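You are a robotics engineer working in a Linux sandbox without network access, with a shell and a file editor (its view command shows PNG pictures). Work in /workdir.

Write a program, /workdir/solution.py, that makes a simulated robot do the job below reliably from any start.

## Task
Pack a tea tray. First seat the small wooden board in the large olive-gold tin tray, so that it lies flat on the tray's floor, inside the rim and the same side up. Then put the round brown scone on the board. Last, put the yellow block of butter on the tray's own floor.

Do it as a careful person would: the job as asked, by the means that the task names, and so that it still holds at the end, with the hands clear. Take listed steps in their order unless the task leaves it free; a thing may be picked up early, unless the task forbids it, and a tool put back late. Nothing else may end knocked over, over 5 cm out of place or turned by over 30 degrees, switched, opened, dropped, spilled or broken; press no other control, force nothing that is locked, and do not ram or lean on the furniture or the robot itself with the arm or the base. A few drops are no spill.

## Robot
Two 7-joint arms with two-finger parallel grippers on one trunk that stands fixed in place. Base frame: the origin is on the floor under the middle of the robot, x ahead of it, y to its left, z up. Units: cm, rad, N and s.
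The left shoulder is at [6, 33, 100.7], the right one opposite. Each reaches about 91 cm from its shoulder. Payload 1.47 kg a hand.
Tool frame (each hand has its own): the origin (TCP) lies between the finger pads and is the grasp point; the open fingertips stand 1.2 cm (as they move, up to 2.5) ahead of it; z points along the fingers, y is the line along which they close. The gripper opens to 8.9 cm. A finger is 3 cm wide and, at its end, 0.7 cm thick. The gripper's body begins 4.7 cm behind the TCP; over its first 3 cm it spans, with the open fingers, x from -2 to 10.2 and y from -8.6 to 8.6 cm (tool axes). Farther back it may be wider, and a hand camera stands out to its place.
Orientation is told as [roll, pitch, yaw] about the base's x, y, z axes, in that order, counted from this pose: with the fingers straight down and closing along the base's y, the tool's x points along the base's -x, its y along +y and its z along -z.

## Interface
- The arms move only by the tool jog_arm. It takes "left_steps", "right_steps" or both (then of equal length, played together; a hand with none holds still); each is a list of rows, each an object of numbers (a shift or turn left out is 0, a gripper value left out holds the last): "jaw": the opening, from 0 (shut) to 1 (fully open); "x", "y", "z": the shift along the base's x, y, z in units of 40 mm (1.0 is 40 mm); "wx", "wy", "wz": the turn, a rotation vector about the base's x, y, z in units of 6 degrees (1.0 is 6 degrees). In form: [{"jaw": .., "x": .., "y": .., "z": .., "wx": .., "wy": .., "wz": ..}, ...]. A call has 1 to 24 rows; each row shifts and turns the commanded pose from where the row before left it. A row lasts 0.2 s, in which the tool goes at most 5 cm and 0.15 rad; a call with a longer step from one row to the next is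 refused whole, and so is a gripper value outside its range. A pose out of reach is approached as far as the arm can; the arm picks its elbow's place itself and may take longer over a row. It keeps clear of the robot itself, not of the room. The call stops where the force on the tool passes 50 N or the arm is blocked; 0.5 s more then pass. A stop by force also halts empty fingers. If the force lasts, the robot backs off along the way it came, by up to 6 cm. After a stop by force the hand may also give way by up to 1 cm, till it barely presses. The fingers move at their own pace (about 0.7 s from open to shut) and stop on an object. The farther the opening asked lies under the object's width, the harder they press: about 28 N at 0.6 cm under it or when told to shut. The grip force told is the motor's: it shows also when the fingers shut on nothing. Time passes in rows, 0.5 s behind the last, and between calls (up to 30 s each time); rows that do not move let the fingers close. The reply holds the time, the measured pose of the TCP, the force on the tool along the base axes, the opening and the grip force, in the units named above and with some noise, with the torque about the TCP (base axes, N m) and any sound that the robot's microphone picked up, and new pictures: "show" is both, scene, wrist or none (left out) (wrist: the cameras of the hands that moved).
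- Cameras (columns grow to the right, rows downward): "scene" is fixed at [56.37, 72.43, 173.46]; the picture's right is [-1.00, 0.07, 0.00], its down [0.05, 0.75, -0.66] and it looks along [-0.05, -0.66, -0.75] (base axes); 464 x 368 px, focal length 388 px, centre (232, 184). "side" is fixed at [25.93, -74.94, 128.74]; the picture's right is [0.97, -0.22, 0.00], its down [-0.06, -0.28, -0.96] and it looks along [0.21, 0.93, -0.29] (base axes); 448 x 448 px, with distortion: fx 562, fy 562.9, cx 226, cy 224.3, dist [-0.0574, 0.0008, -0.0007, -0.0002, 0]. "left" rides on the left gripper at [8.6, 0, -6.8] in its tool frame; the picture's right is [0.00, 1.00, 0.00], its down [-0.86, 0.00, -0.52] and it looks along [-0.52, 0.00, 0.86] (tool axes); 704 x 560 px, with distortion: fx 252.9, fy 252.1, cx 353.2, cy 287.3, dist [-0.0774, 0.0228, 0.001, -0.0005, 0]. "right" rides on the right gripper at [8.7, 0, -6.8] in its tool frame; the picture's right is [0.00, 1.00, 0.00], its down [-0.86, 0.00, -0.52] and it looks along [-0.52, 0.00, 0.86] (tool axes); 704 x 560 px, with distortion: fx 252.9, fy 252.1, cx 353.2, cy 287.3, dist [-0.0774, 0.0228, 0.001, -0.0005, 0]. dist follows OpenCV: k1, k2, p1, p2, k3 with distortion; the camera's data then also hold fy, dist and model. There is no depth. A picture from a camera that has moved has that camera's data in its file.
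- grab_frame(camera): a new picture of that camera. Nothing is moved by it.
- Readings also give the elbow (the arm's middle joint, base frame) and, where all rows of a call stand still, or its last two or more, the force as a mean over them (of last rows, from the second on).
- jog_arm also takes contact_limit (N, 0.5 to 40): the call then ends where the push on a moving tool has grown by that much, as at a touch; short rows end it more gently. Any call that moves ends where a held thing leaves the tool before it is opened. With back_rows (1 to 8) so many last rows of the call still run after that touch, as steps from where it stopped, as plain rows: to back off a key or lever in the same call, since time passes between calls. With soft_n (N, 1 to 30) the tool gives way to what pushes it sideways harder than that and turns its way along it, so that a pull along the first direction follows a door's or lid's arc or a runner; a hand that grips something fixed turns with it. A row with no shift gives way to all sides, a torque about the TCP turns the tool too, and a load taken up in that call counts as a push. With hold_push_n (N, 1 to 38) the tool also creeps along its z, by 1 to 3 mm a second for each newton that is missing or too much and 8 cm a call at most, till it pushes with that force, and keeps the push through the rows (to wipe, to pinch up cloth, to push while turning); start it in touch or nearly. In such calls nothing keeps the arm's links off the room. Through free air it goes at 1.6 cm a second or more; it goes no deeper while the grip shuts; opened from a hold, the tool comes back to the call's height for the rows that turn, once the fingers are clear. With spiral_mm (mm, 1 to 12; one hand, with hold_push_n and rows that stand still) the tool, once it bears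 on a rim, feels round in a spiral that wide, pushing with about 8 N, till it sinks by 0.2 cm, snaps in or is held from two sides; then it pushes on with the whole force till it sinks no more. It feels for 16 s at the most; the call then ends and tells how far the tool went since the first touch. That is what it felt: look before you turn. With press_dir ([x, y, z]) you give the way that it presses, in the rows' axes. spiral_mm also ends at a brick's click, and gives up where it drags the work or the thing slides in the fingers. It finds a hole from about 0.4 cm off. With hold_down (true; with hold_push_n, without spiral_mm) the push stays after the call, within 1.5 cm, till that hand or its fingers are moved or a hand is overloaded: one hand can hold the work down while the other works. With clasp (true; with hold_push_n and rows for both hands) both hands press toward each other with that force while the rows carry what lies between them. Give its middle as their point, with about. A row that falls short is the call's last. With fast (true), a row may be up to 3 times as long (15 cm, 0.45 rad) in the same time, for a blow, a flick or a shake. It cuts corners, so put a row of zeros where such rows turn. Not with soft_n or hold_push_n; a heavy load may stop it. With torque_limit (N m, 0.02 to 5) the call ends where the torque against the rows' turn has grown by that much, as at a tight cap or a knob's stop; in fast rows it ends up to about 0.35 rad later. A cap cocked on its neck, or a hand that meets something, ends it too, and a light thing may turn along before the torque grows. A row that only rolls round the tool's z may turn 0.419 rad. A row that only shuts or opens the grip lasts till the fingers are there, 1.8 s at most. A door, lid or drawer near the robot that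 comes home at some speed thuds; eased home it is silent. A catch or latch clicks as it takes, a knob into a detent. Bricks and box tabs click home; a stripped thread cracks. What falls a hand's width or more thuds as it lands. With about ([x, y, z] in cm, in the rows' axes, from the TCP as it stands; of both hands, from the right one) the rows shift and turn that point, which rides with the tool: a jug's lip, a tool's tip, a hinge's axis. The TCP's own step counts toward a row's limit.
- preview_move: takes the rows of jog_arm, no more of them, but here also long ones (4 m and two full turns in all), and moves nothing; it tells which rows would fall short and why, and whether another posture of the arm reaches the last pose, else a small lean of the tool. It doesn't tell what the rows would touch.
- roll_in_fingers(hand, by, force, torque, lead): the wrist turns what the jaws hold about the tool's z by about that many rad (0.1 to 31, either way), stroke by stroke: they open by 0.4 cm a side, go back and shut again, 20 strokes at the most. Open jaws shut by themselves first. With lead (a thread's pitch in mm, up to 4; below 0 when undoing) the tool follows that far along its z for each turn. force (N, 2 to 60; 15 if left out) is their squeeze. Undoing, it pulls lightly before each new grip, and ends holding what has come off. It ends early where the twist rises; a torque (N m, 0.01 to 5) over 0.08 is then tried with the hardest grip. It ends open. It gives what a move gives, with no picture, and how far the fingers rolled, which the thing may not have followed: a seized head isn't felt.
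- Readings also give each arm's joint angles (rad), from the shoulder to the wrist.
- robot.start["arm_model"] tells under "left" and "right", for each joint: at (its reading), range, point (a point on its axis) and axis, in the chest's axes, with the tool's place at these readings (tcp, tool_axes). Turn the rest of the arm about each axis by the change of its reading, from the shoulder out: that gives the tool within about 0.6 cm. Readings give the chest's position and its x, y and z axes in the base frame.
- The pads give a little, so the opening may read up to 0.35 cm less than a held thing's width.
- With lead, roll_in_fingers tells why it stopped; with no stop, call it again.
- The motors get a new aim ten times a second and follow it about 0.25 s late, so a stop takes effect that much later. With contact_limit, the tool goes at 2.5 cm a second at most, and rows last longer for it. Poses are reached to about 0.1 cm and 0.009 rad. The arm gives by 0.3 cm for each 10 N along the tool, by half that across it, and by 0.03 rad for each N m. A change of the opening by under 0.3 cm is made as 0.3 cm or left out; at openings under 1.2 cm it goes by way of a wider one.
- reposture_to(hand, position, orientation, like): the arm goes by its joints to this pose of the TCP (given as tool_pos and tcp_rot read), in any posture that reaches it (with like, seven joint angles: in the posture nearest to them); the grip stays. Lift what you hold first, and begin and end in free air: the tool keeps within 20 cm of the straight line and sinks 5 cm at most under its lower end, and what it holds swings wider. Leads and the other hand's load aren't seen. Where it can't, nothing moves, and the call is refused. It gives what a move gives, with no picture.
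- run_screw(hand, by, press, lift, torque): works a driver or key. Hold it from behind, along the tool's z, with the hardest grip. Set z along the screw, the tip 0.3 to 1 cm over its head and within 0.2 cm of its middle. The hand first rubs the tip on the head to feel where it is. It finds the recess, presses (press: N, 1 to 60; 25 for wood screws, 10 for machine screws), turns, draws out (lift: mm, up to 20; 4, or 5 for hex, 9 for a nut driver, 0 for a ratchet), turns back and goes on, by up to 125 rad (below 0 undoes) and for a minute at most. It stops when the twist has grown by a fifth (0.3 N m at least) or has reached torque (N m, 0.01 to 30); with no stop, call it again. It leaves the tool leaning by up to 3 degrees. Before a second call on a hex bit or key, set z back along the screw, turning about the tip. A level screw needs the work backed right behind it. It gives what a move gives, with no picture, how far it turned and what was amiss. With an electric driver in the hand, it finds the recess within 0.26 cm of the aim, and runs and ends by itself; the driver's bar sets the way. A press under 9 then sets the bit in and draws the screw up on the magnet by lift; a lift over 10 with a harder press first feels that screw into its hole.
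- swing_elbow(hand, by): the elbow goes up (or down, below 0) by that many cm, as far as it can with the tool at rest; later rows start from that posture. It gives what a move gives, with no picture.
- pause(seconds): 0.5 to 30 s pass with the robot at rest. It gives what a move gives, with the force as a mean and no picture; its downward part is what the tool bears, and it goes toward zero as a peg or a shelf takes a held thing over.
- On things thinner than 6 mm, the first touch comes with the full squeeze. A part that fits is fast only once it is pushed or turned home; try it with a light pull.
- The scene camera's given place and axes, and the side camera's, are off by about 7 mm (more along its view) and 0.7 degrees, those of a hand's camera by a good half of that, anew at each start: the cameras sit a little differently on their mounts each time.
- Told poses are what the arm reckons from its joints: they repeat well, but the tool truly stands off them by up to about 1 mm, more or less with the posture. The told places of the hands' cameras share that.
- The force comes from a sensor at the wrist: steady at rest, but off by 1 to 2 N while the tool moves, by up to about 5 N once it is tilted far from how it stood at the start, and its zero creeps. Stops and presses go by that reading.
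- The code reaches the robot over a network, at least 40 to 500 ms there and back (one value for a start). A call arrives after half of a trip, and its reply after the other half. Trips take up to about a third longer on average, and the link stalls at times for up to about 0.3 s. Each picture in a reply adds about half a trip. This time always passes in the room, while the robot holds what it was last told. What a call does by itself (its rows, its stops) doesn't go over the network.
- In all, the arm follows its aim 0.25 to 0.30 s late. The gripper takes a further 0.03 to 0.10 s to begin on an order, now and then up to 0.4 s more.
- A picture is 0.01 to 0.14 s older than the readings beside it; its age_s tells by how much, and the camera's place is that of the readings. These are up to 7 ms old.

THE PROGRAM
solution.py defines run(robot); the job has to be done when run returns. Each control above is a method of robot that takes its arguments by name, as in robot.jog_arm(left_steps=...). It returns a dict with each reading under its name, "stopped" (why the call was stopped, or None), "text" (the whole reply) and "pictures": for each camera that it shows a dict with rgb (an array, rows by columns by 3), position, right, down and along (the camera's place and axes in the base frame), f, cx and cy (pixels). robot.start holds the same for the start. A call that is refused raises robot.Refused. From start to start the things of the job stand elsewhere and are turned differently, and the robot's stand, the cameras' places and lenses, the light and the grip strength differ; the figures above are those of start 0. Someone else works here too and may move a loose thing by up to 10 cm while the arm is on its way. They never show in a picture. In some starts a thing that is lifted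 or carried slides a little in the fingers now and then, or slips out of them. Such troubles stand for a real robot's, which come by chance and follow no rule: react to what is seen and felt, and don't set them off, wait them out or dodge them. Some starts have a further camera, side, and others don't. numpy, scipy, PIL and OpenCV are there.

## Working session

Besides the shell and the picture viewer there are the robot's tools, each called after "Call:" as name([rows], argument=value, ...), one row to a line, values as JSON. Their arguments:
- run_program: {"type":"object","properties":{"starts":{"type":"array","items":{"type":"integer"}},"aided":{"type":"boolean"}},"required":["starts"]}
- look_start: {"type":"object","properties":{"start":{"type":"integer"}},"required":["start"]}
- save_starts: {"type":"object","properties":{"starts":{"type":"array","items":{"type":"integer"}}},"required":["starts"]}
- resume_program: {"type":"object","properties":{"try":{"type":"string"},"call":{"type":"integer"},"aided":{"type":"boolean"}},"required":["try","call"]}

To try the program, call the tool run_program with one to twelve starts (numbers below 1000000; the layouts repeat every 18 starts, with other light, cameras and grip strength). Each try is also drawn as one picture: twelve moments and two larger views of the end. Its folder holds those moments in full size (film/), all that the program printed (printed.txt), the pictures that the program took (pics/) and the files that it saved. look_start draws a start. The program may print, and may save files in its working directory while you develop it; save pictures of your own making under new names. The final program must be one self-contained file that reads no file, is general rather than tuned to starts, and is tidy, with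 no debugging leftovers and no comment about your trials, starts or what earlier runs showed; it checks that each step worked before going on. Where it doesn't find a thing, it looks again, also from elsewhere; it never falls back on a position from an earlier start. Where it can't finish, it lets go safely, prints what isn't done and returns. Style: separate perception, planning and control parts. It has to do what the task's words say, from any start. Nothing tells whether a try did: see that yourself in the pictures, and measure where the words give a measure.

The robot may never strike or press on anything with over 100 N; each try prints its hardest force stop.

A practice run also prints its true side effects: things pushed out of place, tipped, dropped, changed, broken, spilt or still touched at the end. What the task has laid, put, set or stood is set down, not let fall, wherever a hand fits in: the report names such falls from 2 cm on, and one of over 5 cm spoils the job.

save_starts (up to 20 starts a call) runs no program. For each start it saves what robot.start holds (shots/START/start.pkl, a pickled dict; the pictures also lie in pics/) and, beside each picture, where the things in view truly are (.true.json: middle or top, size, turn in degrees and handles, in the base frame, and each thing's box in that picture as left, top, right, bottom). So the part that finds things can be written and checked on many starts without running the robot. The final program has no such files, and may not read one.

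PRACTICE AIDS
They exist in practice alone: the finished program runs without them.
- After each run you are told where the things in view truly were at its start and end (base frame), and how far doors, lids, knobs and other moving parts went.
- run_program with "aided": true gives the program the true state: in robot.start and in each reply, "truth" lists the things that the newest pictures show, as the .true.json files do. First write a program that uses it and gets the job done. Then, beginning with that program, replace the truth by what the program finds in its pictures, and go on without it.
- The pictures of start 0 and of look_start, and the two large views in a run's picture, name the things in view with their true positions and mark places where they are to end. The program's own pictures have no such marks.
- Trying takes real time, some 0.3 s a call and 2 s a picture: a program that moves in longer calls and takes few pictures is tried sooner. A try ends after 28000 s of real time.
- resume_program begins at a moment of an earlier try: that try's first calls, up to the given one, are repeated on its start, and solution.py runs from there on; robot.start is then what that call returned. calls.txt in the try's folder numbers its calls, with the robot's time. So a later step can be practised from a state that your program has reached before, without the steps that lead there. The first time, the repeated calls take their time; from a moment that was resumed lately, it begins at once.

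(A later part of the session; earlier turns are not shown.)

```bash
cd /workdir && cat parts/00_head.py parts/20_perception.py
```

```text
"""Pack a tea tray: the board into the tray, the scone onto the board, the butter beside it.

The file has four parts: perception (pictures to things), planning (things to paths),
control (paths to robot calls) and the job itself. Units are cm, rad and N, in the base frame.
"""
from dataclasses import dataclass, field, replace
from itertools import chain, product

import cv2
import numpy as np
from scipy import ndimage
from scipy.spatial.transform import Rotation

# The room: the worktop's height, and the wall cupboards over its back part.
WORKTOP = 91.0
CUPBOARD_RISE = 33.5
CUPBOARD_SETBACK = 27.0
MAT_THICKNESS = 0.6

# The things: length, width and height.
SIZES = {
    "tray": (37.0, 31.0, 1.8),
    "board": (17.0, 10.0, 0.8),
    "ramekin": (8.6, 8.6, 4.5),
    "scone": (6.8, 6.8, 4.8),
    "butter": (8.0, 5.0, 2.7),
}
CORNER_RADII = {"tray": 7.3, "board": 0.0, "ramekin": 4.3, "scone": 3.4, "butter": 0.0}
TRAY_FLOOR = 0.4
TRAY_WALL = 2.0

# The hand.
FULL_OPENING = 8.9
FINGER_HALF_WIDTH = 1.5
FINGERS_DOWN = np.diag([-1.0, 1.0, -1.0])

UP = np.array([0.0, 0.0, 1.0])


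class Trouble(Exception):
    """A step did not work out; the message says how."""


# ======================================================================================
# Geometry
# ======================================================================================

def unit(vectors):
    vectors = np.asarray(vectors, float)
    return vectors / np.linalg.norm(vectors, axis=-1, keepdims=True)


def heading(angle):
    return np.array([np.cos(angle), np.sin(angle), 0.0])


def turn(axis, angle):
    return Rotation.from_rotvec(np.asarray(axis) * angle).as_matrix()


def axes_from(z, x):
    """The rotation whose z axis is z and whose x axis lies nearest to x."""
    z = unit(z)
    x = unit(x - z * np.dot(x, z))
    return np.stack([x, np.cross(z, x), z], axis=1)


def make_pose(position, rotation):
    pose = np.eye(4)
    pose[:3, :3], pose[:3, 3] = rotation, position
    return pose


def shifted(poses, shift):
    poses = np.array(poses)
    poses[..., :3, 3] += shift
    return poses


def backed(poses, distance):
    """Poses drawn back along their own z axis."""
    return shifted(poses, -distance * poses[..., :3, 2])


def transform(poses, points):
    return points @ np.swapaxes(poses[..., :3, :3], -1, -2) + poses[..., None, :3, 3]


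def difference(start, goal):
    """The shift and the rotation vector that lead from one pose to another."""
    rotation = goal[..., :3, :3] @ np.swapaxes(start[..., :3, :3], -1, -2)
    return goal[..., :3, 3] - start[..., :3, 3], Rotation.from_matrix(rotation).as_rotvec()


def advanced(poses, shift, rotation_vector):
    poses = shifted(poses, shift)
    poses[..., :3, :3] = Rotation.from_rotvec(rotation_vector).as_matrix() @ poses[..., :3, :3]
    return poses


@dataclass(frozen=True)
class Thing:
    """A thing's middle and axes; its x axis runs along its length."""
    name: str
    pose: np.ndarray
    score: float = 1.0

    @classmethod
    def resting(cls, name, place, yaw, level):
        centre = [place[0], place[1], level + SIZES[name][2] / 2]
        return cls(name, make_pose(centre, turn(UP, yaw)))

    @property
    def size(self):
        return np.array(SIZES[self.name])

    @property
    def centre(self):
        return self.pose[:3, 3]

    @property
    def yaw(self):
        return np.arctan2(self.pose[1, 0], self.pose[0, 0])

    @property
    def tilt(self):
        return np.arccos(min(1.0, abs(self.pose[2, 2])))

    @property
    def half_height(self):
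        return np.abs(self.pose[2, :3]) @ self.size / 2

    @property
    def foot(self):
        return self.centre[2] - self.half_height

    @property
    def top(self):
        return self.centre[2] + self.half_height

    def outline(self, inset=0.0):
        """Points round the thing in its own x-y plane."""
        radius = max(CORNER_RADII[self.name] - inset, 0.0)
        half = self.size[:2] / 2 - inset - radius
        angles = np.linspace(0, np.pi / 2, 7 if radius else 1)
        return np.array([[*(half * signs), 0.0] + radius * heading(quarter * np.pi / 2 + angle)
                         for quarter, signs in enumerate([(1, 1), (-1, 1), (-1, -1), (1, -1)])
                         for angle in angles])

    def plan_distance(self, points):
        """Signed distance from the thing's outline as seen from above, below 0 inside."""
        radius = CORNER_RADII[self.name]
        local = (np.asarray(points)[..., :2] - self.centre[:2]) @ turn(UP, self.yaw)[:2, :2]
        beyond = np.abs(local) - (self.size[:2] / 2 - radius)
        return np.linalg.norm(np.maximum(beyond, 0), axis=-1) + np.minimum(beyond.max(-1), 0) - radius


@dataclass(frozen=True)
class Edge:
    """A straight edge of the worktop."""
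    inward: np.ndarray
    offset: float

    def depth(self, points):
        return np.asarray(points)[..., :2] @ self.inward[:2] - self.offset


@dataclass
class Scene:
    """What is known of the worktop round a centre: its edges (the front one first), its clutter and its things."""
    centre: np.ndarray
    edges: list
    clutter: "Clutter"
    things: dict = field(default_factory=dict)

    def edge_distance(self, points):
        """Signed distance from the worktop's outline, below 0 on the worktop."""
        return np.max([-edge.depth(points) for edge in self.edges], axis=0)

    @property
    def tray_floor(self):
        return self.things["tray"].foot + TRAY_FLOOR



# ======================================================================================
# Perception
# ======================================================================================

# Colours are told as hues: ln(red / green) and ln(green / blue), less those of the tray.
# Each row: the material, its two hues, their spreads and their correlation.
MATERIALS = [
    ("tray", 0.0, -0.003, 0.016, 0.028, 0.4),
    ("board", 0.13, 0.066, 0.018, 0.025, 0.5),
    ("butter", -0.028, 0.13, 0.018, 0.042, 0.4),
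    ("scone", 0.22, 0.02, 0.045, 0.055, 0.6),
    ("scone", 0.05, -0.09, 0.04, 0.055, 0.85),
    ("worktop", -0.02, -0.275, 0.018, 0.027, 0.5),
    ("mat", -0.165, -0.01, 0.02, 0.035, 0.0),
]
TRAY_HUES = ((0.02, 0.32), (0.32, 0.64))
MAY_COVER = {"tray": ("board", "scone", "butter"), "board": ("scone", "butter"), "scone": (), "butter": ("board",)}
LEAST_SCORE = 0.4
CELL = 0.5

# Where a hand shows in its own camera, in shares of the picture's height.
FINGERTIP_ROWS = (0.6, 0.715)
HAND_BODY_ROW = 0.85


def materials_behind(name):
    return {row[0] for row in MATERIALS} - {name, *MAY_COVER[name]}


def ground_grid(centre, reach, level=WORKTOP, cell=CELL):
    """Points of a level square grid, indexed by x and then by y."""
    steps = np.arange(-reach, reach + cell / 2, cell)
    x, y = np.meshgrid(centre[0] + steps, centre[1] + steps, indexing="ij")
    return np.dstack([x, y, np.full_like(x, level)])


def sample(image, pixels):
    pixels = np.asarray(pixels, np.float32)
    rows = pixels.reshape(len(pixels), -1, 2)
    return cv2.remap(image, rows, None, cv2.INTER_LINEAR).reshape(pixels.shape[:-1] + image.shape[2:])


class View:
    """A picture with its camera; once it is tinted, also the chance of each material at each pixel."""

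    def __init__(self, picture, on_hand=False):
        self.position = np.array(picture["position"], float)
        self.axes = np.array([picture["right"], picture["down"], picture["along"]], float)
        self.focal = np.array([picture["f"], picture.get("fy", picture["f"])])
        self.principal = np.array([picture["cx"], picture["cy"]])
        self.distortion = picture.get("dist", [0.0] * 5)
        self.logs = np.log(cv2.GaussianBlur(np.asarray(picture["rgb"], np.float32), (0, 0), 1.0) + 4)
        self.hues = -np.diff(self.logs, axis=2)
        self.on_hand = on_hand
        self.chances = {}

    def normalised(self, points):
        local = (points - self.position) @ self.axes.T
        return np.clip(local[..., :2] / np.maximum(local[..., 2:], 1e-3), -5, 5)

    def project(self, points):
        x, y = np.moveaxis(self.normalised(points), -1, 0)
        k1, k2, p1, p2, k3 = self.distortion
        square = x * x + y * y
        radial = 1 + square * (k1 + square * (k2 + square * k3))
        bent = np.stack([x * radial + 2 * p1 * x * y + p2 * (square + 2 * x * x),
                         y * radial + 2 * p2 * x * y + p1 * (square + 2 * y * y)], axis=-1)
        return np.where(square[..., None] < 9, bent * self.focal + self.principal, -1e3)

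    def distance(self, point):
        return np.linalg.norm(point - self.position)

    def guess_tint(self, centre):
        """The tray's hues in this picture: those that, together with the worktop's, cover the most ground."""
        hues = sample(self.hues, self.project(ground_grid(centre, 50))).reshape(-1, 2)
        step = 0.005
        bins = np.arange(-0.2, 0.8, step)
        counts = ndimage.gaussian_filter(np.histogram2d(*hues[hues.any(axis=1)].T, bins=[bins, bins])[0], 3.0)
        worktop = next(row[1:3] for row in MATERIALS if row[0] == "worktop")
        beside = ndimage.shift(ndimage.maximum_filter(counts, 9), -np.array(worktop) / step, order=0)
        plausible = np.outer(*[(low < bins[:-1]) & (bins[:-1] < high) for low, high in TRAY_HUES])
        return bins[np.array(np.unravel_index(np.argmax(counts * beside * plausible), counts.shape))] + step / 2

    def finger_symmetry(self, columns):
        """How well the dark fingertips of a hand's picture mirror each other about each of these columns."""
        tips = slice(*(int(share * len(self.logs)) for share in FINGERTIP_ROWS))
        borders = np.diff(np.clip((3.9 - self.logs[tips, :, 1]) / 0.6, 0, 1), axis=1)
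        matches = -np.fft.irfft(np.sum(np.fft.rfft(borders, 2 * borders.shape[1], axis=1) ** 2, axis=0))
        return np.interp(columns, np.arange(len(matches)) / 2 + 0.5, matches) / (np.sum(borders ** 2) + 1)

    def classify(self, tint):
        red, yellow = np.moveaxis(self.hues - np.float32(tint), 2, 0)
        lit = np.clip(self.logs[..., 1] - 3.0, 0, 0.5) * 2
        densities = {}
        for name, red_hue, yellow_hue, red_spread, yellow_spread, link in MATERIALS:
            a, b = (red - red_hue) / red_spread, (yellow - yellow_hue) / yellow_spread
            squares = (a * a - 2 * link * a * b + b * b) / (1 - link ** 2)
            scale = red_spread * yellow_spread * (1 - link ** 2) ** 0.5
            densities[name] = densities.get(name, 0) + lit * (1 + squares / 8) ** -5 / scale
        # Where glare fills the red channel, the butter takes on the hue of the mat, which is never that bright.
        glare = densities["mat"] * (self.logs[..., 0] > np.log(235))
        densities.update(butter=densities["butter"] + glare, mat=densities["mat"] - glare)
        total = sum(densities.values()) + 5.0
        self.chances = {name: density / total for name, density in densities.items()}

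    def chance(self, names, pixels):
        return sum(sample(self.chances[name], pixels) for name in names)


def hull_points(thing):
    """Points whose convex hull is the thing's shape."""
    rings = {"tray": [(TRAY_WALL, 0.0), (0.0, 0.95)], "board": [(0.0, 0.0), (0.0, 1.0)],
             "ramekin": [(0.0, 0.0), (0.0, 1.0)], "butter": [(0.0, 0.05), (0.0, 0.95)],
             "scone": [(0.5, 0.0), (0.0, 0.2), (0.0, 0.65), (0.6, 0.88), (2.0, 0.99)]}[thing.name]
    return transform(thing.pose, np.vstack([thing.outline(inset) + (height - 0.5) * thing.size[2] * UP
                                            for inset, height in rings]))


def silhouette(view, thing, count=80):
    """Points of the thing along its silhouette, their pixels and the outward normals there."""
    points = hull_points(thing)
    flat = view.normalised(points)
    loop = cv2.convexHull(flat.astype(np.float32), returnPoints=False)[:, 0]
    loop = np.append(loop, loop[0])
    lengths = np.append(0, np.cumsum(np.linalg.norm(np.diff(flat[loop], axis=0), axis=1)))
    marks = (np.arange(count) + 0.5) / count * lengths[-1]
    here, ahead = (np.stack([np.interp(at, lengths, axis) for axis in points[loop].T], axis=1)
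                   for at in (marks, marks + 1e-4 * lengths[-1]))
    pixels = view.project(here)
    along = unit(view.project(ahead) - pixels + 1e-9)
    return here, pixels, along[:, ::-1] * [1, -1]


def find_borders(view, name, pixels, normals, reach):
    """How many pixels out along each normal the material ends, and how clearly it does."""
    half = max(3, int(reach / 4))
    steps = np.arange(-int(reach) - half, int(reach) + half + 1)
    profiles = view.chance([name], pixels[:, None] + steps[:, None] * normals[:, None])
    taps = np.arange(-half, half + 1)
    kernel = -np.sign(taps) * (half + 1 - np.abs(taps))
    contrast = ndimage.correlate1d(profiles, kernel / kernel.clip(0).sum(), axis=1)[:, half:-half]
    steps = steps[half:-half]
    rated = contrast * (1 - 0.4 * (steps / reach) ** 2)
    peak = (np.abs(steps - steps[rated.argmax(axis=1)][:, None]) <= 2) * contrast.clip(1e-3) ** 4
    offsets = peak @ steps / peak.sum(axis=1)
    # A blurred border truly lies where the hue is half way between those on its two sides.
    hues = sample(view.hues, pixels[:, None] + (offsets[:, None] + np.arange(-4, 7))[..., None] * normals[:, None])
    change = hues[:, :1] - hues[:, -1:]
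    shares = (np.sum((hues - hues[:, -1:]) * change, axis=2) + 2e-4) / (np.sum(change ** 2, axis=2) + 4e-4)
    return offsets + shares.clip(0, 1).sum(axis=1) - 4.5, rated.max(axis=1).clip(0)


def agreement(view, thing, tolerance):
    """The share of the thing's silhouette that the picture bears out, less the share that it belies."""
    _, pixels, normals = silhouette(view, thing)
    offsets, clarity = find_borders(view, thing.name, pixels, normals, 2 * tolerance + 2)
    borne = (clarity > 0.35) & (np.abs(offsets) < tolerance)
    inside, outside = pixels - (tolerance + 2) * normals, pixels + (tolerance + 2) * normals
    belied = (view.chance(materials_behind(thing.name), inside) > 0.6) | (view.chance([thing.name], outside) > 0.6)
    covered = sum(view.chance([name], inside) for name in MAY_COVER[thing.name]) * ~borne
    return (borne.mean() - (belied & ~borne).mean()) / (1 - 0.6 * covered.mean())


def inner_pixels(view, thing):
    """Pixels spread over the thing's silhouette, short of its border."""
    points = silhouette(view, thing, 24)[0]
    return view.project(thing.centre + np.array([0.3, 0.55, 0.75])[:, None, None] * (points - thing.centre))


def foreign_share(view, thing):
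    """The share of the thing's silhouette in which a material shows that ought to be hidden by it."""
    return view.chance(materials_behind(thing.name), inner_pixels(view, thing)).mean()


def fit(view, thing, reach=2.5):
    """Shift and turn the thing till its silhouette lies on the borders of its material.

    Its height and the borders' blur may give a little during the fit, as the camera's place is not exact.
    """
    scale = view.focal[0] / view.distance(thing.centre)
    stiffness = scale ** 2 * np.array([0.05, 0.05, 2.5, 0.02, 6.0])
    level = thing.centre[2]
    for span in np.maximum(reach * scale * np.array([1, 1, 0.6, 0.35, 0.2, 0.2]), 4):
        points, pixels, normals = silhouette(view, thing)
        offsets, clarity = find_borders(view, thing.name, pixels, normals, span)
        motions = [*np.eye(3), np.cross(UP, points - thing.centre) / thing.size[0] * (thing.name != "scone")]
        slopes = np.stack([np.sum((view.project(points + 0.01 * motion) - pixels) * normals, axis=1) / 0.01
                           for motion in motions] + [np.full(len(points), scale)], axis=1)
        pull, step = stiffness * [0, 0, level - thing.centre[2], 0, 0], np.zeros(5)
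        for _ in range(3):
            weights = clarity ** 2 / (1 + ((offsets - slopes @ step) / (2 + 0.3 * span)) ** 2) ** 2
            step = np.linalg.solve((slopes.T * weights) @ slopes + np.diag(stiffness),
                                   slopes.T @ (weights * offsets) + pull)
        thing = replace(thing, pose=advanced(thing.pose, step[:3], step[3] / thing.size[0] * UP))
    score = agreement(view, thing, 1.5 + 0.3 * scale) - foreign_share(view, thing)
    return Thing(thing.name, shifted(thing.pose, (level - thing.centre[2]) * UP), score)


def search(view, name, level, centre, reach, count=3):
    """The likeliest places of a thing resting on a level, each fitted, within reach of a centre."""
    model = Thing.resting(name, (0, 0), 0.0, level)
    margin = np.ceil(np.hypot(*model.size[:2]) / 2 + 4)
    grid, patch = ground_grid(centre, reach + margin, model.centre[2]), ground_grid((0, 0), margin)
    pixels = view.project(grid)
    own = view.chance([name], pixels)
    evidence = own - 0.5 * view.chance(materials_behind(name), pixels)
    yaws = [0.0] if name == "scone" else np.arange(18) * np.pi / 18
    ratings = []
    for yaw in yaws:
        beyond = Thing.resting(name, (0, 0), yaw, level).plan_distance(patch) - 0.3 * model.size[2]
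        core, ring = np.float32(beyond < -0.3 * model.size[2]), np.float32((beyond > 0.5) & (beyond < 2.5))
        ratings.append(cv2.matchTemplate(evidence, core / core.sum(), cv2.TM_CCORR)
                       - cv2.matchTemplate(own, ring / ring.sum(), cv2.TM_CCORR))
    best, turns = np.max(ratings, axis=0), np.argmax(ratings, axis=0)
    peaks = np.argwhere((best == ndimage.maximum_filter(best, 11)) & (best > 0.2))
    peaks = sorted(map(tuple, peaks), key=lambda peak: -best[peak])[:count]
    return [fit(view, Thing.resting(name, centre[:2] - reach + CELL * np.array(peak), yaws[turns[peak]], level))
            for peak in peaks]


def support_level(view, thing, things):
    """The height of what lies under a thing's middle."""
    for name, rise in (("ramekin", SIZES["ramekin"][2]), ("board", SIZES["board"][2]), ("tray", TRAY_FLOOR)):
        under = things.get(name)
        if under and name != thing.name and under.foot < thing.foot + 0.8 and under.plan_distance(thing.centre) < 0:
            if under.foot + rise < thing.foot + 1.5:
                return under.foot + rise
    around = view.project(transform(thing.pose, thing.outline(-1.5) - thing.size[2] / 2 * UP))
    on_mat = thing.name != "tray" and view.chance(["mat"], around).mean() > view.chance(["worktop"], around).mean()
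    return WORKTOP + MAT_THICKNESS * on_mat


def locate(name, views, things, centre, reach):
    """The thing as the best of the views shows it within reach of a centre, or None."""
    levels = [WORKTOP + TRAY_FLOOR] + [WORKTOP + SIZES["ramekin"][2]] * (name == "board")
    found = [(thing.score - 0.005 * view.distance(thing.centre), thing, view)
             for view, level in product(views, levels) for thing in search(view, name, level, centre, reach)]
    for _, thing, view in sorted(found, key=lambda entry: -entry[0])[:2]:
        level = thing.foot if thing.foot > WORKTOP + 2 else support_level(view, thing, things)
        thing = fit(view, Thing.resting(name, thing.centre, thing.yaw, level), 1.5)
        if thing.score > LEAST_SCORE:
            return thing
    return None


def recheck(view, thing):
    """The thing as a view from close beside it shows it, or None if it no longer lies where it did."""
    seen = max(search(view, thing.name, thing.foot, thing.centre, 10), key=lambda one: one.score, default=None)
    if not seen or seen.score < LEAST_SCORE:
        return thing if view.chance([thing.name], inner_pixels(view, thing)).mean() > 0.45 else None
    turned = thing.name != "scone" and abs(np.sin(seen.yaw - thing.yaw)) > 0.1
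    return None if turned or np.linalg.norm(seen.centre - thing.centre) > 1.5 else seen


def longest_edge(maps, centre, things, allowed):
    """The line along which the worktop ends for the longest stretch of allowed ground, and that stretch."""
    reach, lines = CELL * (len(allowed) // 2), []
    for angle in np.arctan2(centre[1], centre[0]) + np.radians(np.arange(-70, 70.1, 1)):
        inward, upright = heading(angle), cv2.getRotationMatrix2D((reach / CELL,) * 2, -np.degrees(angle), 1)
        evidence = 0
        for layers in maps:
            colours, worktop, bare = (cv2.warpAffine(layer, upright, allowed.shape) for layer in layers)
            change = np.abs(colours - np.roll(colours, -2, axis=0)).max(axis=2)
            evidence = np.maximum(evidence, np.clip(change / 0.05 - 0.8, 0, 1) * np.roll(bare, 2, axis=0)
                                  * np.roll(worktop, -2, axis=0) * np.roll(worktop, -4, axis=0))
        lengths = CELL * (evidence * cv2.warpAffine(allowed, upright, allowed.shape)).sum(axis=1)
        lengths = ndimage.uniform_filter1d(lengths, 3)
        offsets = centre @ inward - reach + CELL * (np.arange(len(lengths)) - 1)
        nearest = min(thing.centre @ inward for thing in things.values())
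        lengths[(offsets > nearest - 3) | (offsets < nearest - 30)] = 0
        lines.append((Edge(inward, offsets[lengths.argmax()]), lengths.max()))
    return max(lines, key=lambda line: line[1])


def find_edges(views, things):
    """The worktop's straight edges toward the robot: the front one and, if there is one, a cut-off corner."""
    centre = things["tray"].centre
    grid, maps = ground_grid(centre, 60), []
    for view in views:
        pixels = view.project(grid)
        colours = sample(cv2.GaussianBlur(view.logs, (0, 0), 1.2), pixels)
        bare = (1 - view.chance(["tray", "board", "mat"], pixels)) * (colours[..., 0] > 1)
        maps.append((colours, view.chance(["worktop"], pixels), bare))
    edges, allowed = [], np.ones(grid.shape[:2], np.float32)
    for least_length in (25, 12):
        edge, length = longest_edge(maps, centre, things, allowed)
        if length < least_length:
            break
        edges.append(edge)
        allowed = allowed * (edge.depth(grid) > 2.5)
    return edges


def clear_ground(view, things):
    """A mask of the pixels that show bare ground or one of the known things."""
    smooth = cv2.morphologyEx(view.logs[..., 1], cv2.MORPH_GRADIENT, np.ones((3, 3))) < 0.12
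    clear = np.uint8(smooth & (sum(view.chances[name] for name in ("worktop", "mat", "tray")) > 0.5))
    clear = cv2.morphologyEx(clear, cv2.MORPH_OPEN, np.ones((7, 7)))
    for thing in things.values():
        _, pixels, normals = silhouette(view, thing)
        pixels = pixels + normals * view.focal[0] / view.distance(thing.centre)
        if pixels.min() > -900:
            inside = cv2.fillPoly(np.zeros_like(clear), [np.int32(pixels.round())], 1)
            clear |= inside & (sum(view.chances.values()) > 0.5) if thing.name == "tray" else inside
    if view.on_hand and clear.any():
        rows = np.linspace(0, 1, len(clear))[:, None]
        dark = view.logs[..., 1] < np.median(view.logs[clear > 0, 1]) - 0.45
        clear[(rows > HAND_BODY_ROW) | (rows > FINGERTIP_ROWS[0]) & dark] = 0
    patches = ndimage.label(cv2.morphologyEx(clear, cv2.MORPH_CLOSE, np.ones((9, 9))))[0]
    areas = np.bincount(patches.ravel(), patches.ravel() > 0)
    return np.uint8(areas[patches] > 0.1 * areas.max())


class Clutter:
    """Whatever else stands on the worktop: all the space over it that no view has shown to be empty."""
    REACH, HEIGHT, OVERHANG, HEADROOM = 70, 22, 4, 12

    def __init__(self, centre):
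        ground = ground_grid(centre, self.REACH, WORKTOP + 0.5, 1.0)
        self.voxels = ground[:, :, None] + np.arange(self.HEIGHT)[:, None] * UP
        self.empty = np.zeros(self.voxels.shape[:3], bool)
        self.distances = None

    def carve(self, view, things):
        steep = unit(view.position - self.voxels)[..., 2] > 0.5
        self.empty |= steep & (sample(clear_ground(view, things), view.project(self.voxels)) > 0)

    def update(self, edge_distance):
        """Fill the space that isn't empty and rises from the worktop, at first also slantwise."""
        square, filled = np.ones((3, 3)), np.pad(np.zeros_like(self.empty), [(0, 0), (0, 0), (0, self.HEADROOM)])
        layer = ndimage.binary_opening(~self.empty[..., 0] & (edge_distance(self.voxels[:, :, 0]) < -1), square)
        for height in range(self.HEIGHT):
            filled[..., height] = layer = layer & ~self.empty[..., height]
            if height < self.OVERHANG:
                layer = ndimage.binary_dilation(layer, square)
        self.distances = np.where(filled, 0.5 - ndimage.distance_transform_edt(filled),
                                  ndimage.distance_transform_edt(~filled) - 0.5)

    def distance(self, points):
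        places = np.moveaxis(points - self.voxels[0, 0, 0], -1, 0)
        return ndimage.map_coordinates(self.distances, places, order=1, mode="nearest")


class Eyes:
    """Makes views of pictures, and learns each camera's tint and how a hand's camera sits on its mount."""
    SHIFTS, FINGER_DEPTH = np.arange(-25, 25.1, 0.5), 10.5

    def __init__(self):
        self.tints, self.symmetries = {}, {}

    def view(self, camera, picture, centre):
        view = View(picture, on_hand=camera in ("left", "right"))
        if view.on_hand:
            symmetry = view.finger_symmetry(view.principal[0] + self.SHIFTS).clip(0) ** 2
            self.symmetries[camera] = self.symmetries.get(camera, 0) + symmetry
            shift = self.SHIFTS[np.argmax((self.symmetries[camera] + 0.05) * np.exp(-(self.SHIFTS / 25) ** 2))]
            view.position -= shift / view.focal[0] * self.FINGER_DEPTH * view.axes[0]
        tint = self.tints[camera] if camera in self.tints else view.guess_tint(centre)
        view.classify(tint)
        if camera not in self.tints:
            tray = locate("tray", [view], {}, centre, 55)
            if tray and tray.score > 0.6:
                pixels = inner_pixels(view, tray)
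                self.tints[camera] = np.median(sample(view.hues, pixels)[view.chance(["tray"], pixels) > 0.5], axis=0)
                view.classify(self.tints[camera])
        return view
```

```bash
cd /workdir && cat parts/30_planning.py parts/35_moves.py
```

```text
# ======================================================================================
# Planning
# ======================================================================================

def linkage_angle(opening):
    return np.interp(opening, [0.0, 1.5, 3.0, 4.5, 6.0, 7.5, FULL_OPENING], [0.85, 0.72, 0.59, 0.46, 0.32, 0.16, 0.0])


def fingertip_reach(opening):
    """How far the fingertips stand ahead of the TCP."""
    angle = linkage_angle(opening)
    return 3.55 * np.sin(angle) + 4.2 * np.cos(angle) - 3.0


def hand_spheres(opening):
    """Rows of x, y, z and radius that cover the hand, in the tool frame."""
    angle, tip, side = linkage_angle(opening), fingertip_reach(opening), opening / 2
    knuckle = (3.5 + 4.1 * np.cos(angle) - 2.0 * np.sin(angle), -9.1 + 4.1 * np.sin(angle) + 2.0 * np.cos(angle))
    half = [(1.15, side + 0.35, tip - 0.35, 0.4), (-1.15, side + 0.35, tip - 0.35, 0.4),
            (0.8, side + 0.5, tip - 2.5, 0.9), (-0.8, side + 0.5, tip - 2.5, 0.9),
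            (0.0, side + 2.2, tip - 5.4, 1.4), (0.0, *knuckle, 1.2),
            (0.0, 2.9, -7.0, 2.6), (0.0, 1.8, -11.0, 3.7)]
    middle = [(9.0, 0.0, -7.8, 3.0), (5.5, 0.0, -10.0, 1.8), (-4.0, 0.0, -10.0, 2.9),
              (0.0, 0.0, -16.0, 4.8), (0.0, 0.0, -21.0, 4.8), (0.0, 0.0, -25.0, 5.2)]
    return np.array(half + [(x, -y, z, r) for x, y, z, r in half] + middle)


def load_spheres(thing):
    """Rows of x, y, z and radius that cover a carried thing, in its own frame."""
    if thing.name == "scone":
        return np.array([(1.6 * x, 1.6 * y, -0.5, 1.9) for x, y in [(1, 0), (-1, 0), (0, 1), (0, -1)]])
    radius = thing.size[2] / 2
    xs, ys = (np.linspace(-half, half, int(half / 2) + 2) for half in thing.size[:2] / 2 - 0.7 * radius)
    return np.array([(x, y, 0.0, radius) for x, y in product(xs, ys)])


class Arm:
    """The kinematics of one arm, for many postures at once."""
    LEVER = 30.0
    LINK_RADII = np.array([6.5, 6.5, 6.0, 6.0, 5.5, 5.5, 5.5, 5.0, 5.0])

    def __init__(self, start, side):
        model = start["arm_model"][side]
        chest = make_pose(start["chest position"], np.transpose(start["chest axes"]))
        self.zero = np.array(model["at"])
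        self.low, self.high = np.transpose(model["range"])
        self.points = transform(chest, np.array(model["point"]))
        self.axes = unit(np.array(model["axis"]) @ chest[:3, :3].T)
        self.tool = chest @ make_pose(model["tcp"], np.transpose(model["tool_axes"]))
        self.shoulder = self.points[0]

    def forward(self, joints):
        """The tool's poses, and a point on each joint's axis with that axis."""
        count = len(joints)
        rotation, offset = np.tile(np.eye(3), (count, 1, 1)), np.zeros((count, 3))
        points, axes = np.empty((count, 7, 3)), np.empty((count, 7, 3))
        for i, (point, axis) in enumerate(zip(self.points, self.axes)):
            points[:, i], axes[:, i] = rotation @ point + offset, rotation @ axis
            angle, cross = (joints[:, i] - self.zero[i])[:, None, None], np.cross(np.eye(3), axis)
            rotation = rotation @ (np.eye(3) + np.sin(angle) * cross + (1 - np.cos(angle)) * (cross @ cross))
            offset = points[:, i] - rotation @ point
        carrier = np.tile(np.eye(4), (count, 1, 1))
        carrier[:, :3, :3], carrier[:, :3, 3] = rotation, offset
        return carrier @ self.tool, points, axes

    def solve(self, goals, joints, rounds):
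        """Go toward the goals by least joint motion, as the robot does; tell which were reached."""
        for _ in range(rounds):
            tool, points, axes = self.forward(joints)
            shift, spin = difference(tool, goals)
            error = np.hstack([shift / self.LEVER, spin])
            size = np.linalg.norm(error, axis=1, keepdims=True)
            jacobian = np.concatenate([np.cross(axes, tool[:, None, :3, 3] - points) / self.LEVER, axes], axis=2)
            normal = np.swapaxes(jacobian, 1, 2) @ jacobian + 1e-3 * np.eye(6)
            step = jacobian @ np.linalg.solve(normal, (error / np.maximum(1, size / 0.5))[..., None])
            joints = np.clip(joints + step[..., 0], self.low + 0.06, self.high - 0.06)
        return joints, size[:, 0] < 0.01

    def spheres(self, joints, opening):
        """The tool's poses, and the centres and radii of spheres that cover the arm and the hand."""
        tool, points, axes = self.forward(joints)
        shoulder, upper, elbow, wrist = (points[:, i] for i in (1, 2, 3, 4))
        bend = wrist + axes[:, 4] * np.sum((elbow - wrist) * axes[:, 4], axis=1, keepdims=True)
        links = [(shoulder + upper) / 2, upper, elbow + 3.5 * axes[:, 3], elbow - 3.5 * axes[:, 3],
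                 0.75 * bend + 0.25 * wrist, (bend + wrist) / 2, 0.25 * bend + 0.75 * wrist,
                 wrist + 3.5 * axes[:, 5], wrist - 3.5 * axes[:, 5]]
        hand = hand_spheres(opening)
        centres = np.concatenate([np.stack(links, axis=1), transform(tool, hand[:, :3])], axis=1)
        return tool, centres, np.concatenate([self.LINK_RADII, hand[:, 3]])

    def strain(self, joints):
        """A cost for postures near a joint's end, with the elbow folded tight or stretched."""
        room = np.minimum(joints - self.low, self.high - joints)
        elbow = np.maximum(joints[:, 3] - 2.5, 0) + np.maximum(0.6 - joints[:, 3], 0)
        return 40 * np.sum(np.maximum(0.35 - room, 0) ** 2, axis=1) + 25 * elbow ** 2


class Room:
    """What an arm has to keep clear of, as costs that rise from 0 at the wanted gap to 10 at a touch."""

    def __init__(self, scene, other_arm, ignore=()):
        self.front, self.clutter = scene.edges[0], scene.clutter
        self.other_centres, self.other_radii = other_arm
        self.grounds = [(scene.edge_distance, WORKTOP, 0.3, 10.0)]
        self.solids = []
        for name, thing in scene.things.items():
            if name == "tray":
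                self.grounds.append((thing.plan_distance, scene.tray_floor, 0.3, 10.0))
                self.solids.append((lambda points, tray=thing: np.abs(tray.plan_distance(points) + TRAY_WALL / 2)
                                    - TRAY_WALL / 2, thing.top, 0.9, 10.0))
            elif name not in ignore:
                self.solids.append((thing.plan_distance, thing.top, 0.9, 10.0))

    @staticmethod
    def _cost(gaps, wanted, weight):
        return weight * np.maximum(1 - gaps / wanted, 0) ** 2

    def _prism_costs(self, prisms, centres, radii):
        total = np.zeros(len(centres))
        for plan_distance, top, wanted, weight in prisms:
            near = centres[..., 2] - radii < top + wanted
            points = centres[near]
            beside, above = plan_distance(points), points[:, 2] - top
            gaps = np.full(near.shape, np.inf)
            gaps[near] = np.hypot(np.maximum(beside, 0), np.maximum(above, 0)) + np.minimum(np.maximum(beside, above), 0)
            total += self._cost((gaps - radii).min(axis=1), wanted, weight)
        return total

    def load_cost(self, centres, radii):
        gaps = self.clutter.distance(centres) - radii
        return self._prism_costs(self.solids, centres, radii) + self._cost(gaps.min(axis=1), 3.0, 3.0)

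    def arm_cost(self, centres, radii):
        total = self._prism_costs(self.grounds, centres, radii) + self.load_cost(centres, radii)
        centres, radii = centres[:, radii > 2.8], radii[radii > 2.8]
        before, under = CUPBOARD_SETBACK - self.front.depth(centres), WORKTOP + CUPBOARD_RISE - centres[..., 2]
        gaps = np.hypot(np.maximum(before, 0), np.maximum(under, 0)) + np.minimum(np.maximum(before, under), 0)
        total += self._cost((gaps - radii).min(axis=1), 4.0, 10.0)
        gaps = np.full(before.shape, np.inf)
        for centre, radius in zip(self.other_centres, self.other_radii):
            gaps = np.minimum(gaps, np.linalg.norm(centres - centre, axis=-1) - radius)
        return total + self._cost((gaps - radii).min(axis=1), 6.0, 10.0)


@dataclass
class Options:
    """Alternatives for one arm, each with its cost, first and last posture, and its row in a list of poses."""
    cost: np.ndarray
    first: np.ndarray
    last: np.ndarray
    row: np.ndarray

    def take(self, index):
        return Options(self.cost[index], self.first[index], self.last[index], self.row[index])

    def best(self, count):
        """The cheapest options, of each row no more than three, and those in clearly different postures."""
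        kept = []
        for index in np.argsort(self.cost):
            twins = [other for other in kept if self.row[other] == self.row[index]]
            if len(twins) < 3 and all(np.abs(self.last[other] - self.last[index]).max() > 0.5 for other in twins):
                kept.append(index)
            if len(kept) == count:
                break
        return self.take(kept)


class Planner:
    """Chooses postures and paths for one arm by playing them through on its model."""
    TOO_COSTLY = 32.0

    def __init__(self, arm, joints, room, random):
        self.arm, self.joints, self.room, self.random = arm, joints, room, random

    def posture_cost(self, joints, opening, load=None):
        tool, centres, radii = self.arm.spheres(joints, opening)
        cost = self.arm.strain(joints) + self.room.arm_cost(centres, radii)
        from_column = centres[:, 6:] - self.arm.shoulder
        from_column[..., 2] = np.maximum(from_column[..., 2] - 4, 0)
        cost += 0.15 * np.maximum(14 - (np.linalg.norm(from_column, axis=-1) - radii[6:]).min(axis=1), 0) ** 2
        cost += 0.04 * np.maximum(self.arm.shoulder[2] + 18 - centres[:, 1, 2], 0)
        if load is not None:
            cost += self.room.load_cost(transform(tool, load[..., :3]), load[..., 3])
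        return cost

    def postures(self, goals, costs, opening, keep):
        """The best postures that put the tool at any of the goals."""
        row = np.repeat(np.arange(len(goals)), max(6, 1500 // len(goals)))
        seeds = self.joints + self.random.normal(size=(len(row), 7)) * self.random.uniform(0.1, 1.2, (len(row), 1))
        seeds[:, 6] = self.random.uniform(-2.8, 2.8, len(row))
        joints, reached = self.arm.solve(goals[row], np.clip(seeds, self.arm.low, self.arm.high), 30)
        travel = np.abs(joints - self.joints) @ [0.12, 0.12, 0.12, 0.1, 0.1, 0.1, 0.05]
        cost = np.where(reached, costs[row] + travel + self.posture_cost(joints, opening), np.inf)
        return Options(cost, joints, joints, row).best(keep)

    def follow(self, joints, legs, opening, load=None):
        """The cost and the last postures of straight tool paths through the poses of the legs."""
        worst, total = self.posture_cost(joints, opening, load), np.zeros(len(joints))
        start = self.arm.forward(joints)[0]
        for goal in legs:
            shift, spin = difference(start, goal)
            steps = 1 + int(max(np.linalg.norm(shift, axis=1).max() / 3, np.linalg.norm(spin, axis=1).max() / 0.25))
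            for part in np.arange(1, steps + 1) / steps:
                moved, reached = self.arm.solve(advanced(start, part * shift, part * spin), joints, 3)
                cost = self.posture_cost(moved, opening, load)
                total += 0.25 * np.linalg.norm(moved - joints, axis=1) + cost * np.linalg.norm(shift, axis=1) / steps / 20
                worst, joints = np.maximum(worst, np.where(reached, cost, np.inf)), moved
            start = goal
        return worst + total, joints

    def transit(self, goal, opening):
        """Postures that lead through free air to the goal, by way of one more if need be."""
        count = 300
        ways = np.where(self.random.random((count, 1)) < 0.5, self.joints, goal)
        ways = ways + (((self.joints + goal) / 2 - ways) * self.random.random((count, 1))
                       + self.random.normal(size=(count, 7)) * self.random.uniform(0.05, 0.6, (count, 1)))
        ways[0] = (self.joints + goal) / 2
        ways = np.clip(ways, self.arm.low + 0.2, self.arm.high - 0.2)
        cost = np.zeros(count)
        for end, part in product((self.joints, goal), np.linspace(0.06, 1, 16)):
            between = end + part * (ways - end)
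            tool, centres, radii = self.arm.spheres(between, opening)
            berth = self.room.arm_cost(centres, radii + 3 * min(1.0, 2 * part))
            cost = np.maximum(cost, self.posture_cost(between, opening) + 0.02 * np.minimum(berth, 200))
        cost += 0.4 * (np.linalg.norm(ways - self.joints, axis=1) + np.linalg.norm(ways - goal, axis=1))
        best = np.argmin(cost)
        return [ways[best], goal], cost[best]


def goal_margin(scene, thing):
    """How far a thing could shift and still lie where the job wants it; below 0 where it lies elsewhere."""
    tray, board = scene.things["tray"], scene.things["board"]
    if thing.name == "scone":
        return -board.plan_distance(thing.centre) - 2.5
    corners = transform(thing.pose, thing.outline())
    border = np.vstack([corners + part * (np.roll(corners, 1, axis=0) - corners) for part in (0, 0.25, 0.5, 0.75)])
    margin = -tray.plan_distance(border).max() - TRAY_WALL
    return margin if thing.name == "board" else min(margin, board.plan_distance(border).min())


def sighting_pose(camera_mount, camera, direction, roll):
    """The tool's pose with its camera at a place, seeing along a direction well clear of the fingers."""
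    sight = axes_from([-0.28, 0.0, 0.96], np.array([1.0, 0.0, 0.0]))
    rotation = axes_from(direction, heading(roll)) @ sight.T
    return make_pose(camera - rotation @ camera_mount, rotation)


def viewing_poses(camera_mount, target, distance, side=None):
    """Tool poses from which the hand's camera sees the target, with their costs.

    With a side (a direction from the target), a slanting and upright view from there is asked for.
    """
    poses, costs = [], []
    bearings = np.arange(8) * np.pi / 4 + (0.0 if side is None else np.arctan2(side[1], side[0]))
    for slant, bearing, roll in product(np.radians([6, 18, 30, 42]), bearings, bearings):
        away = np.sin(slant) * heading(bearing) + np.cos(slant) * UP
        poses.append(sighting_pose(camera_mount, target + distance * away, -away, roll))
        if side is None:
            costs.append(4 * slant ** 2)
        else:
            costs.append(10 * np.sum((away - unit(0.35 * side + UP)) ** 2) + 4 * (1 + heading(roll) @ side))
    return np.array(poses), np.array(costs)


def parking_poses(camera_mount, shoulder, target):
    """Tool poses out to the arm's own side from which its camera watches the target, with their costs."""
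    poses, costs = [], []
    for bearing, reach, roll in product(np.radians([-20, 0, 20, 40, 60, 80]), (34, 42), np.arange(8) * np.pi / 4):
        camera = shoulder + reach * heading(bearing * np.sign(shoulder[1])) + 27 * UP
        direction = unit(target - camera)
        poses.append(sighting_pose(camera_mount, camera, direction - 0.15 * UP, roll))
        costs.append(0.004 * (np.linalg.norm(target - camera) - 58) ** 2 + 0.5 * (1 - heading(roll) @ direction))
    return np.array(poses), np.array(costs)


@dataclass(frozen=True)
class Grasp:
    """A way to take a thing: the tool's poses on the way in and once it holds, and the thing in the tool frame."""
    cost: float
    opening: float
    width: float
    ready: np.ndarray
    entered: np.ndarray
    closed: np.ndarray
    held: np.ndarray

    def shifted(self, shift):
        return replace(self, **{name: shifted(getattr(self, name), shift) for name in ("ready", "entered", "closed")})

    def hovering(self, level):
        """The pose on the way in at which the lowest corner of the fingertips is at that level."""
        corners = [(x, y, fingertip_reach(self.opening)) for x in (-FINGER_HALF_WIDTH, FINGER_HALF_WIDTH)
                   for y in (-self.opening / 2, self.opening / 2)]
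        shift = difference(self.entered, self.ready)[0]
        lowest = transform(self.entered, np.array(corners))[:, 2].min()
        return shifted(self.entered, shift * np.clip((level - lowest) / shift[2], 0, 1))


def food_grasps(thing):
    """Grasps from above, tilted about the line along which the fingers close."""
    if thing.name == "scone":
        across = [(angle, thing.size[1], 0.0) for angle in np.arange(16) * np.pi / 8]
        leans = [0.0]
    else:
        across = [(thing.yaw + quarter * np.pi / 2, thing.size[quarter % 2], 0.0 if quarter % 2 else 7.0)
                  for quarter in range(4)]
        leans = np.radians([0, -5, 5, -10, 10])
    grasps = []
    for (angle, width, cost), tilt, lean in product(across, np.radians(np.arange(-50, 51, 10)), leans):
        opening = min(FULL_OPENING, width + 2.2)
        level = turn(UP, angle - np.pi / 2) @ turn([0, 1, 0], tilt) @ FINGERS_DOWN
        rotation = turn(heading(angle - np.pi / 2), lean) @ level
        droop = (fingertip_reach(width - 0.7) * np.cos(tilt) + FINGER_HALF_WIDTH * abs(np.sin(tilt))
                 + (opening / 2 + 0.6) * abs(np.sin(lean)))
        place = thing.centre - 0.7 * rotation[:, 2]
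        place[2] = thing.foot + 0.45 + droop
        tool = make_pose(place, rotation)
        held = np.linalg.inv(make_pose(place, level)) @ thing.pose
        grasps.append(Grasp(cost + 1.5 * tilt ** 2 + 130 * lean ** 2, opening, width,
                            backed(shifted(tool, 3 * UP), 4.0), tool, tool, held))
    return grasps


def pad_pose(tip, direction, slope, opening, upper):
    """The tool's pose with the face of its lower pad ending at tip and sloping down along direction.

    upper is 1 where the tool's y axis points up, else -1.
    """
    z = np.cos(slope) * direction - np.sin(slope) * UP
    normal = np.sin(slope) * direction + np.cos(slope) * UP
    rotation = axes_from(z, upper * np.cross(normal, z))
    return make_pose(tip - fingertip_reach(opening) * z + opening / 2 * normal, rotation)


def board_pinches(board):
    """Pinches on the board's faces, over a long edge and beside whatever it rests on."""
    length, width, thickness = board.size
    depth, opening, grasps = 3.4, 4.6, []
    for end, side, upper, slope in product((1, -1), (1, -1), (1, -1), np.radians([0, 8, 16, 24])):
        along, direction = board.pose[:3, 0], -side * board.pose[:3, 1]
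        edge = board.centre + end * (length / 2 - 1.7) * along - width / 2 * direction - thickness / 2 * UP
        down = np.cos(slope) * direction - np.sin(slope) * UP
        gap = max(0.5, (opening - thickness) / 2 - 1.2 * depth * np.sin(slope))
        entered = pad_pose(edge + depth * down - gap * UP, direction, slope, opening, upper)
        raised = edge + (width - 0.7) * (direction - down)
        closed = pad_pose(raised + depth * down, direction, slope, thickness, upper)
        level = pad_pose(edge + depth * direction, direction, 0.0, thickness, upper)
        grasps.append(Grasp(12 * slope, opening, thickness, backed(entered, 7.0), entered, closed,
                            np.linalg.inv(level) @ board.pose))
    return grasps


BOARD_SLOPE = np.radians(29)


def board_seats(scene, held):
    """Tool poses that would hold the board flat on the tray's floor, to one side, with their costs."""
    tray, poses, costs = scene.things["tray"], [], []
    for quarter, margin, aside in product(range(4), (6.0, 7.5), (-1.5, 0.0, 1.5)):
        yaw = tray.yaw + quarter * np.pi / 2
        board = Thing.resting("board", tray.centre, yaw, scene.tray_floor)
        tool = board.pose @ np.linalg.inv(held)
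        room = tray.size[(quarter + 1) % 2] / 2 - TRAY_WALL - board.size[1] / 2
        poses.append(shifted(tool, (room - margin) * tool[:3, 2] + aside * heading(yaw)))
        costs.append(0.3 * abs(aside) + 0.2 * (margin - 6.0))
    return np.array(poses), np.array(costs)


def board_landing(flat, held, floor):
    """From the pose that would hold the board flat: the pose with its far edge alone on the floor."""
    direction, width = flat[:3, 2], SIZES["board"][1]
    centre = (flat @ held)[:3, 3]
    far_edge = np.array([*(centre + width / 2 * direction)[:2], floor])
    rotation = turn(np.cross(UP, direction), BOARD_SLOPE)
    return make_pose(far_edge + rotation @ (flat[:3, 3] - far_edge), rotation @ flat[:3, :3])


def board_release(landed, floor):
    """Poses and openings that lower the board's near edge on the lower pad and draw that pad out."""
    thickness = SIZES["board"][2]
    upper = np.sign(landed[2, 1])
    direction = unit(landed[:3, 2] * [1, 1, 0])
    tip = landed[:3, 3] + fingertip_reach(thickness) * landed[:3, 2] - upper * thickness / 2 * landed[:3, 1]
    drop = tip[2] - (floor + 1.0)
    stages = [(0.0, 0.0, 30, 1.6), (0.6, 0.45 * drop, 36, 2.4), (1.1, drop, 43, 3.2),
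              (6.0, drop + 0.1, 48, 3.2), (8.5, drop - 6.0, 48, 3.2)]
    poses = [pad_pose(tip - back * direction - down * UP, direction, np.radians(slope), opening, upper)
             for back, down, slope, opening in stages]
    return poses, [stage[3] for stage in stages]


def food_places(scene, name):
    """Poses for the scone on the board or for the butter on the tray's free floor, with their costs."""
    tray, board = scene.things["tray"], scene.things["board"]
    spots = []
    if name == "scone":
        spots = [(Thing.resting(name, board.centre, yaw, board.top), 0.0) for yaw in np.arange(24) * np.pi / 12]
    else:
        for x, y, yaw in product(np.arange(-12, 12.1, 2), np.arange(-10, 10.1, 2), np.arange(12) * np.pi / 6):
            spot = Thing.resting(name, transform(tray.pose, np.array([[x, y, 0.0]]))[0], tray.yaw + yaw, scene.tray_floor)
            margin = goal_margin(scene, spot)
            if margin > 1.0:
                spots.append((spot, 0.6 * max(4.0 - margin, 0) ** 2))
    if not spots:
        raise Trouble(f"there is no free place for the {name}")
    return np.array([spot.pose for spot, _ in spots]), np.array([cost for _, cost in spots])


def carrying_ways(starts, goals, lift, detour):
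    """The legs of carries: straight up, level by way of a point beside the middle, and over the goal."""
    height = np.maximum(starts[:, 2, 3], goals[:, 2, 3]) + lift
    lifted = shifted(starts, (height - starts[:, 2, 3])[:, None] * UP)
    over = shifted(goals, (height - goals[:, 2, 3])[:, None] * UP)
    shift, spin = difference(lifted, over)
    between = advanced(lifted, shift / 2 + detour[:, None] * unit(np.cross(UP, shift) + 1e-9), spin / 2)
    return [lifted, between, over]


def set_downs(scene, name, grasp, places):
    """The tool's poses that set a held thing down at its goal, with their costs."""
    if name == "board":
        return board_seats(scene, grasp.held)
    return places[0] @ np.linalg.inv(grasp.held), places[1]


def plan_carries(planner, scene, name, grasps, options, keep):
    """For grasps made in the options' last postures: ways to carry the thing, and the legs of each."""
    places = None if name == "board" else food_places(scene, name)
    rows, goals, costs = [], [], []
    for index, grasp in enumerate(grasps):
        poses, cost = set_downs(scene, name, grasp, places)
        spin = np.linalg.norm(difference(grasp.closed, poses)[1], axis=1)
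        stretch = np.maximum(np.linalg.norm(poses[:, :3, 3] - planner.arm.shoulder, axis=1) - 60, 0)
        chosen = np.argsort(cost + 0.5 * spin + 0.1 * stretch + planner.random.random(len(cost)))[:keep]
        rows += [index] * len(chosen)
        goals += list(poses[chosen])
        costs += list(cost[chosen])
    lifts, detours = ((1.2, 3.0), (0,)) if name == "board" else ((2.6, 5.5, 9.0), (0, -5, 5, -10, 10))
    index, lift, detour = np.transpose(list(product(range(len(rows)), lifts, detours)))
    rows, goals, costs = (np.array(values)[index.astype(int)] for values in (rows, goals, costs))
    held = np.array([grasp.held for grasp in grasps])[rows]
    legs = carrying_ways(np.array([grasp.closed for grasp in grasps])[rows], goals, lift, detour)
    spheres = load_spheres(scene.things[name])
    load = np.dstack([transform(held, spheres[:, :3]), np.tile(spheres[:, 3], (len(held), 1))])
    width = max(grasp.width for grasp in grasps)
    rise, joints = planner.follow(options.last[rows], legs[:1], width)
    carry, joints = planner.follow(joints, legs[1:], width, load)
    if name == "board":
        goals = np.array([board_landing(goal, one, scene.tray_floor) for goal, one in zip(goals, held)])
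        releases = np.array([board_release(goal, scene.tray_floor)[0] for goal in goals])
        landing, joints = planner.follow(joints, [goals], width)
        joints = planner.arm.solve(releases[:, 2], joints, 5)[0]
        landing = np.maximum(landing, planner.follow(joints, [releases[:, 3], releases[:, 4]], 3.2)[0])
    else:
        landing = planner.follow(joints, [goals], min(FULL_OPENING, width + 1.4))[0]
    total = options.cost[rows] + costs + 0.35 * lift + 0.08 * np.abs(detour) + 0.5 * (rise + carry + landing)
    return Options(total, options.first[rows], joints, rows), np.stack([*legs, goals], axis=1)


def plan_grasps(planner, scene, name):
    """All grasps of a thing, and the options that serve best to take it and to carry it to its goal."""
    thing = scene.things[name]
    grasps = board_pinches(thing) if name == "board" else food_grasps(thing)
    entered, ready = np.array([grasp.entered for grasp in grasps]), np.array([grasp.ready for grasp in grasps])
    costs, openings = np.transpose([(grasp.cost, grasp.opening) for grasp in grasps])
    found = []
    for opening in np.unique(openings):
        rows = np.flatnonzero(openings == opening)
        there = planner.postures(entered[rows], costs[rows], opening, 60)
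        way_in, first = planner.follow(there.last, [ready[rows[there.row]]], opening)
        found.append((there.cost + 0.5 * way_in, first, there.last, rows[there.row]))
    options = Options(*map(np.concatenate, zip(*found))).best(16)
    carries, _ = plan_carries(planner, scene, name, [grasps[row] for row in options.row], options, 8)
    options.cost = np.array([carries.cost[carries.row == index].min() for index in range(len(options.row))])
    return grasps, options.best(4)


def plan_carry(planner, scene, name, grasp):
    """The poses through which a thing that is held now goes to its goal, the set-down last."""
    here = Options(np.zeros(1), planner.joints[None], planner.joints[None], np.zeros(1, int))
    carries, legs = plan_carries(planner, scene, name, [grasp], here, 60)
    if not carries.cost.min() < Planner.TOO_COSTLY:
        raise Trouble(f"there is no safe way to carry the {name}")
    return legs[np.argmin(carries.cost)]
```

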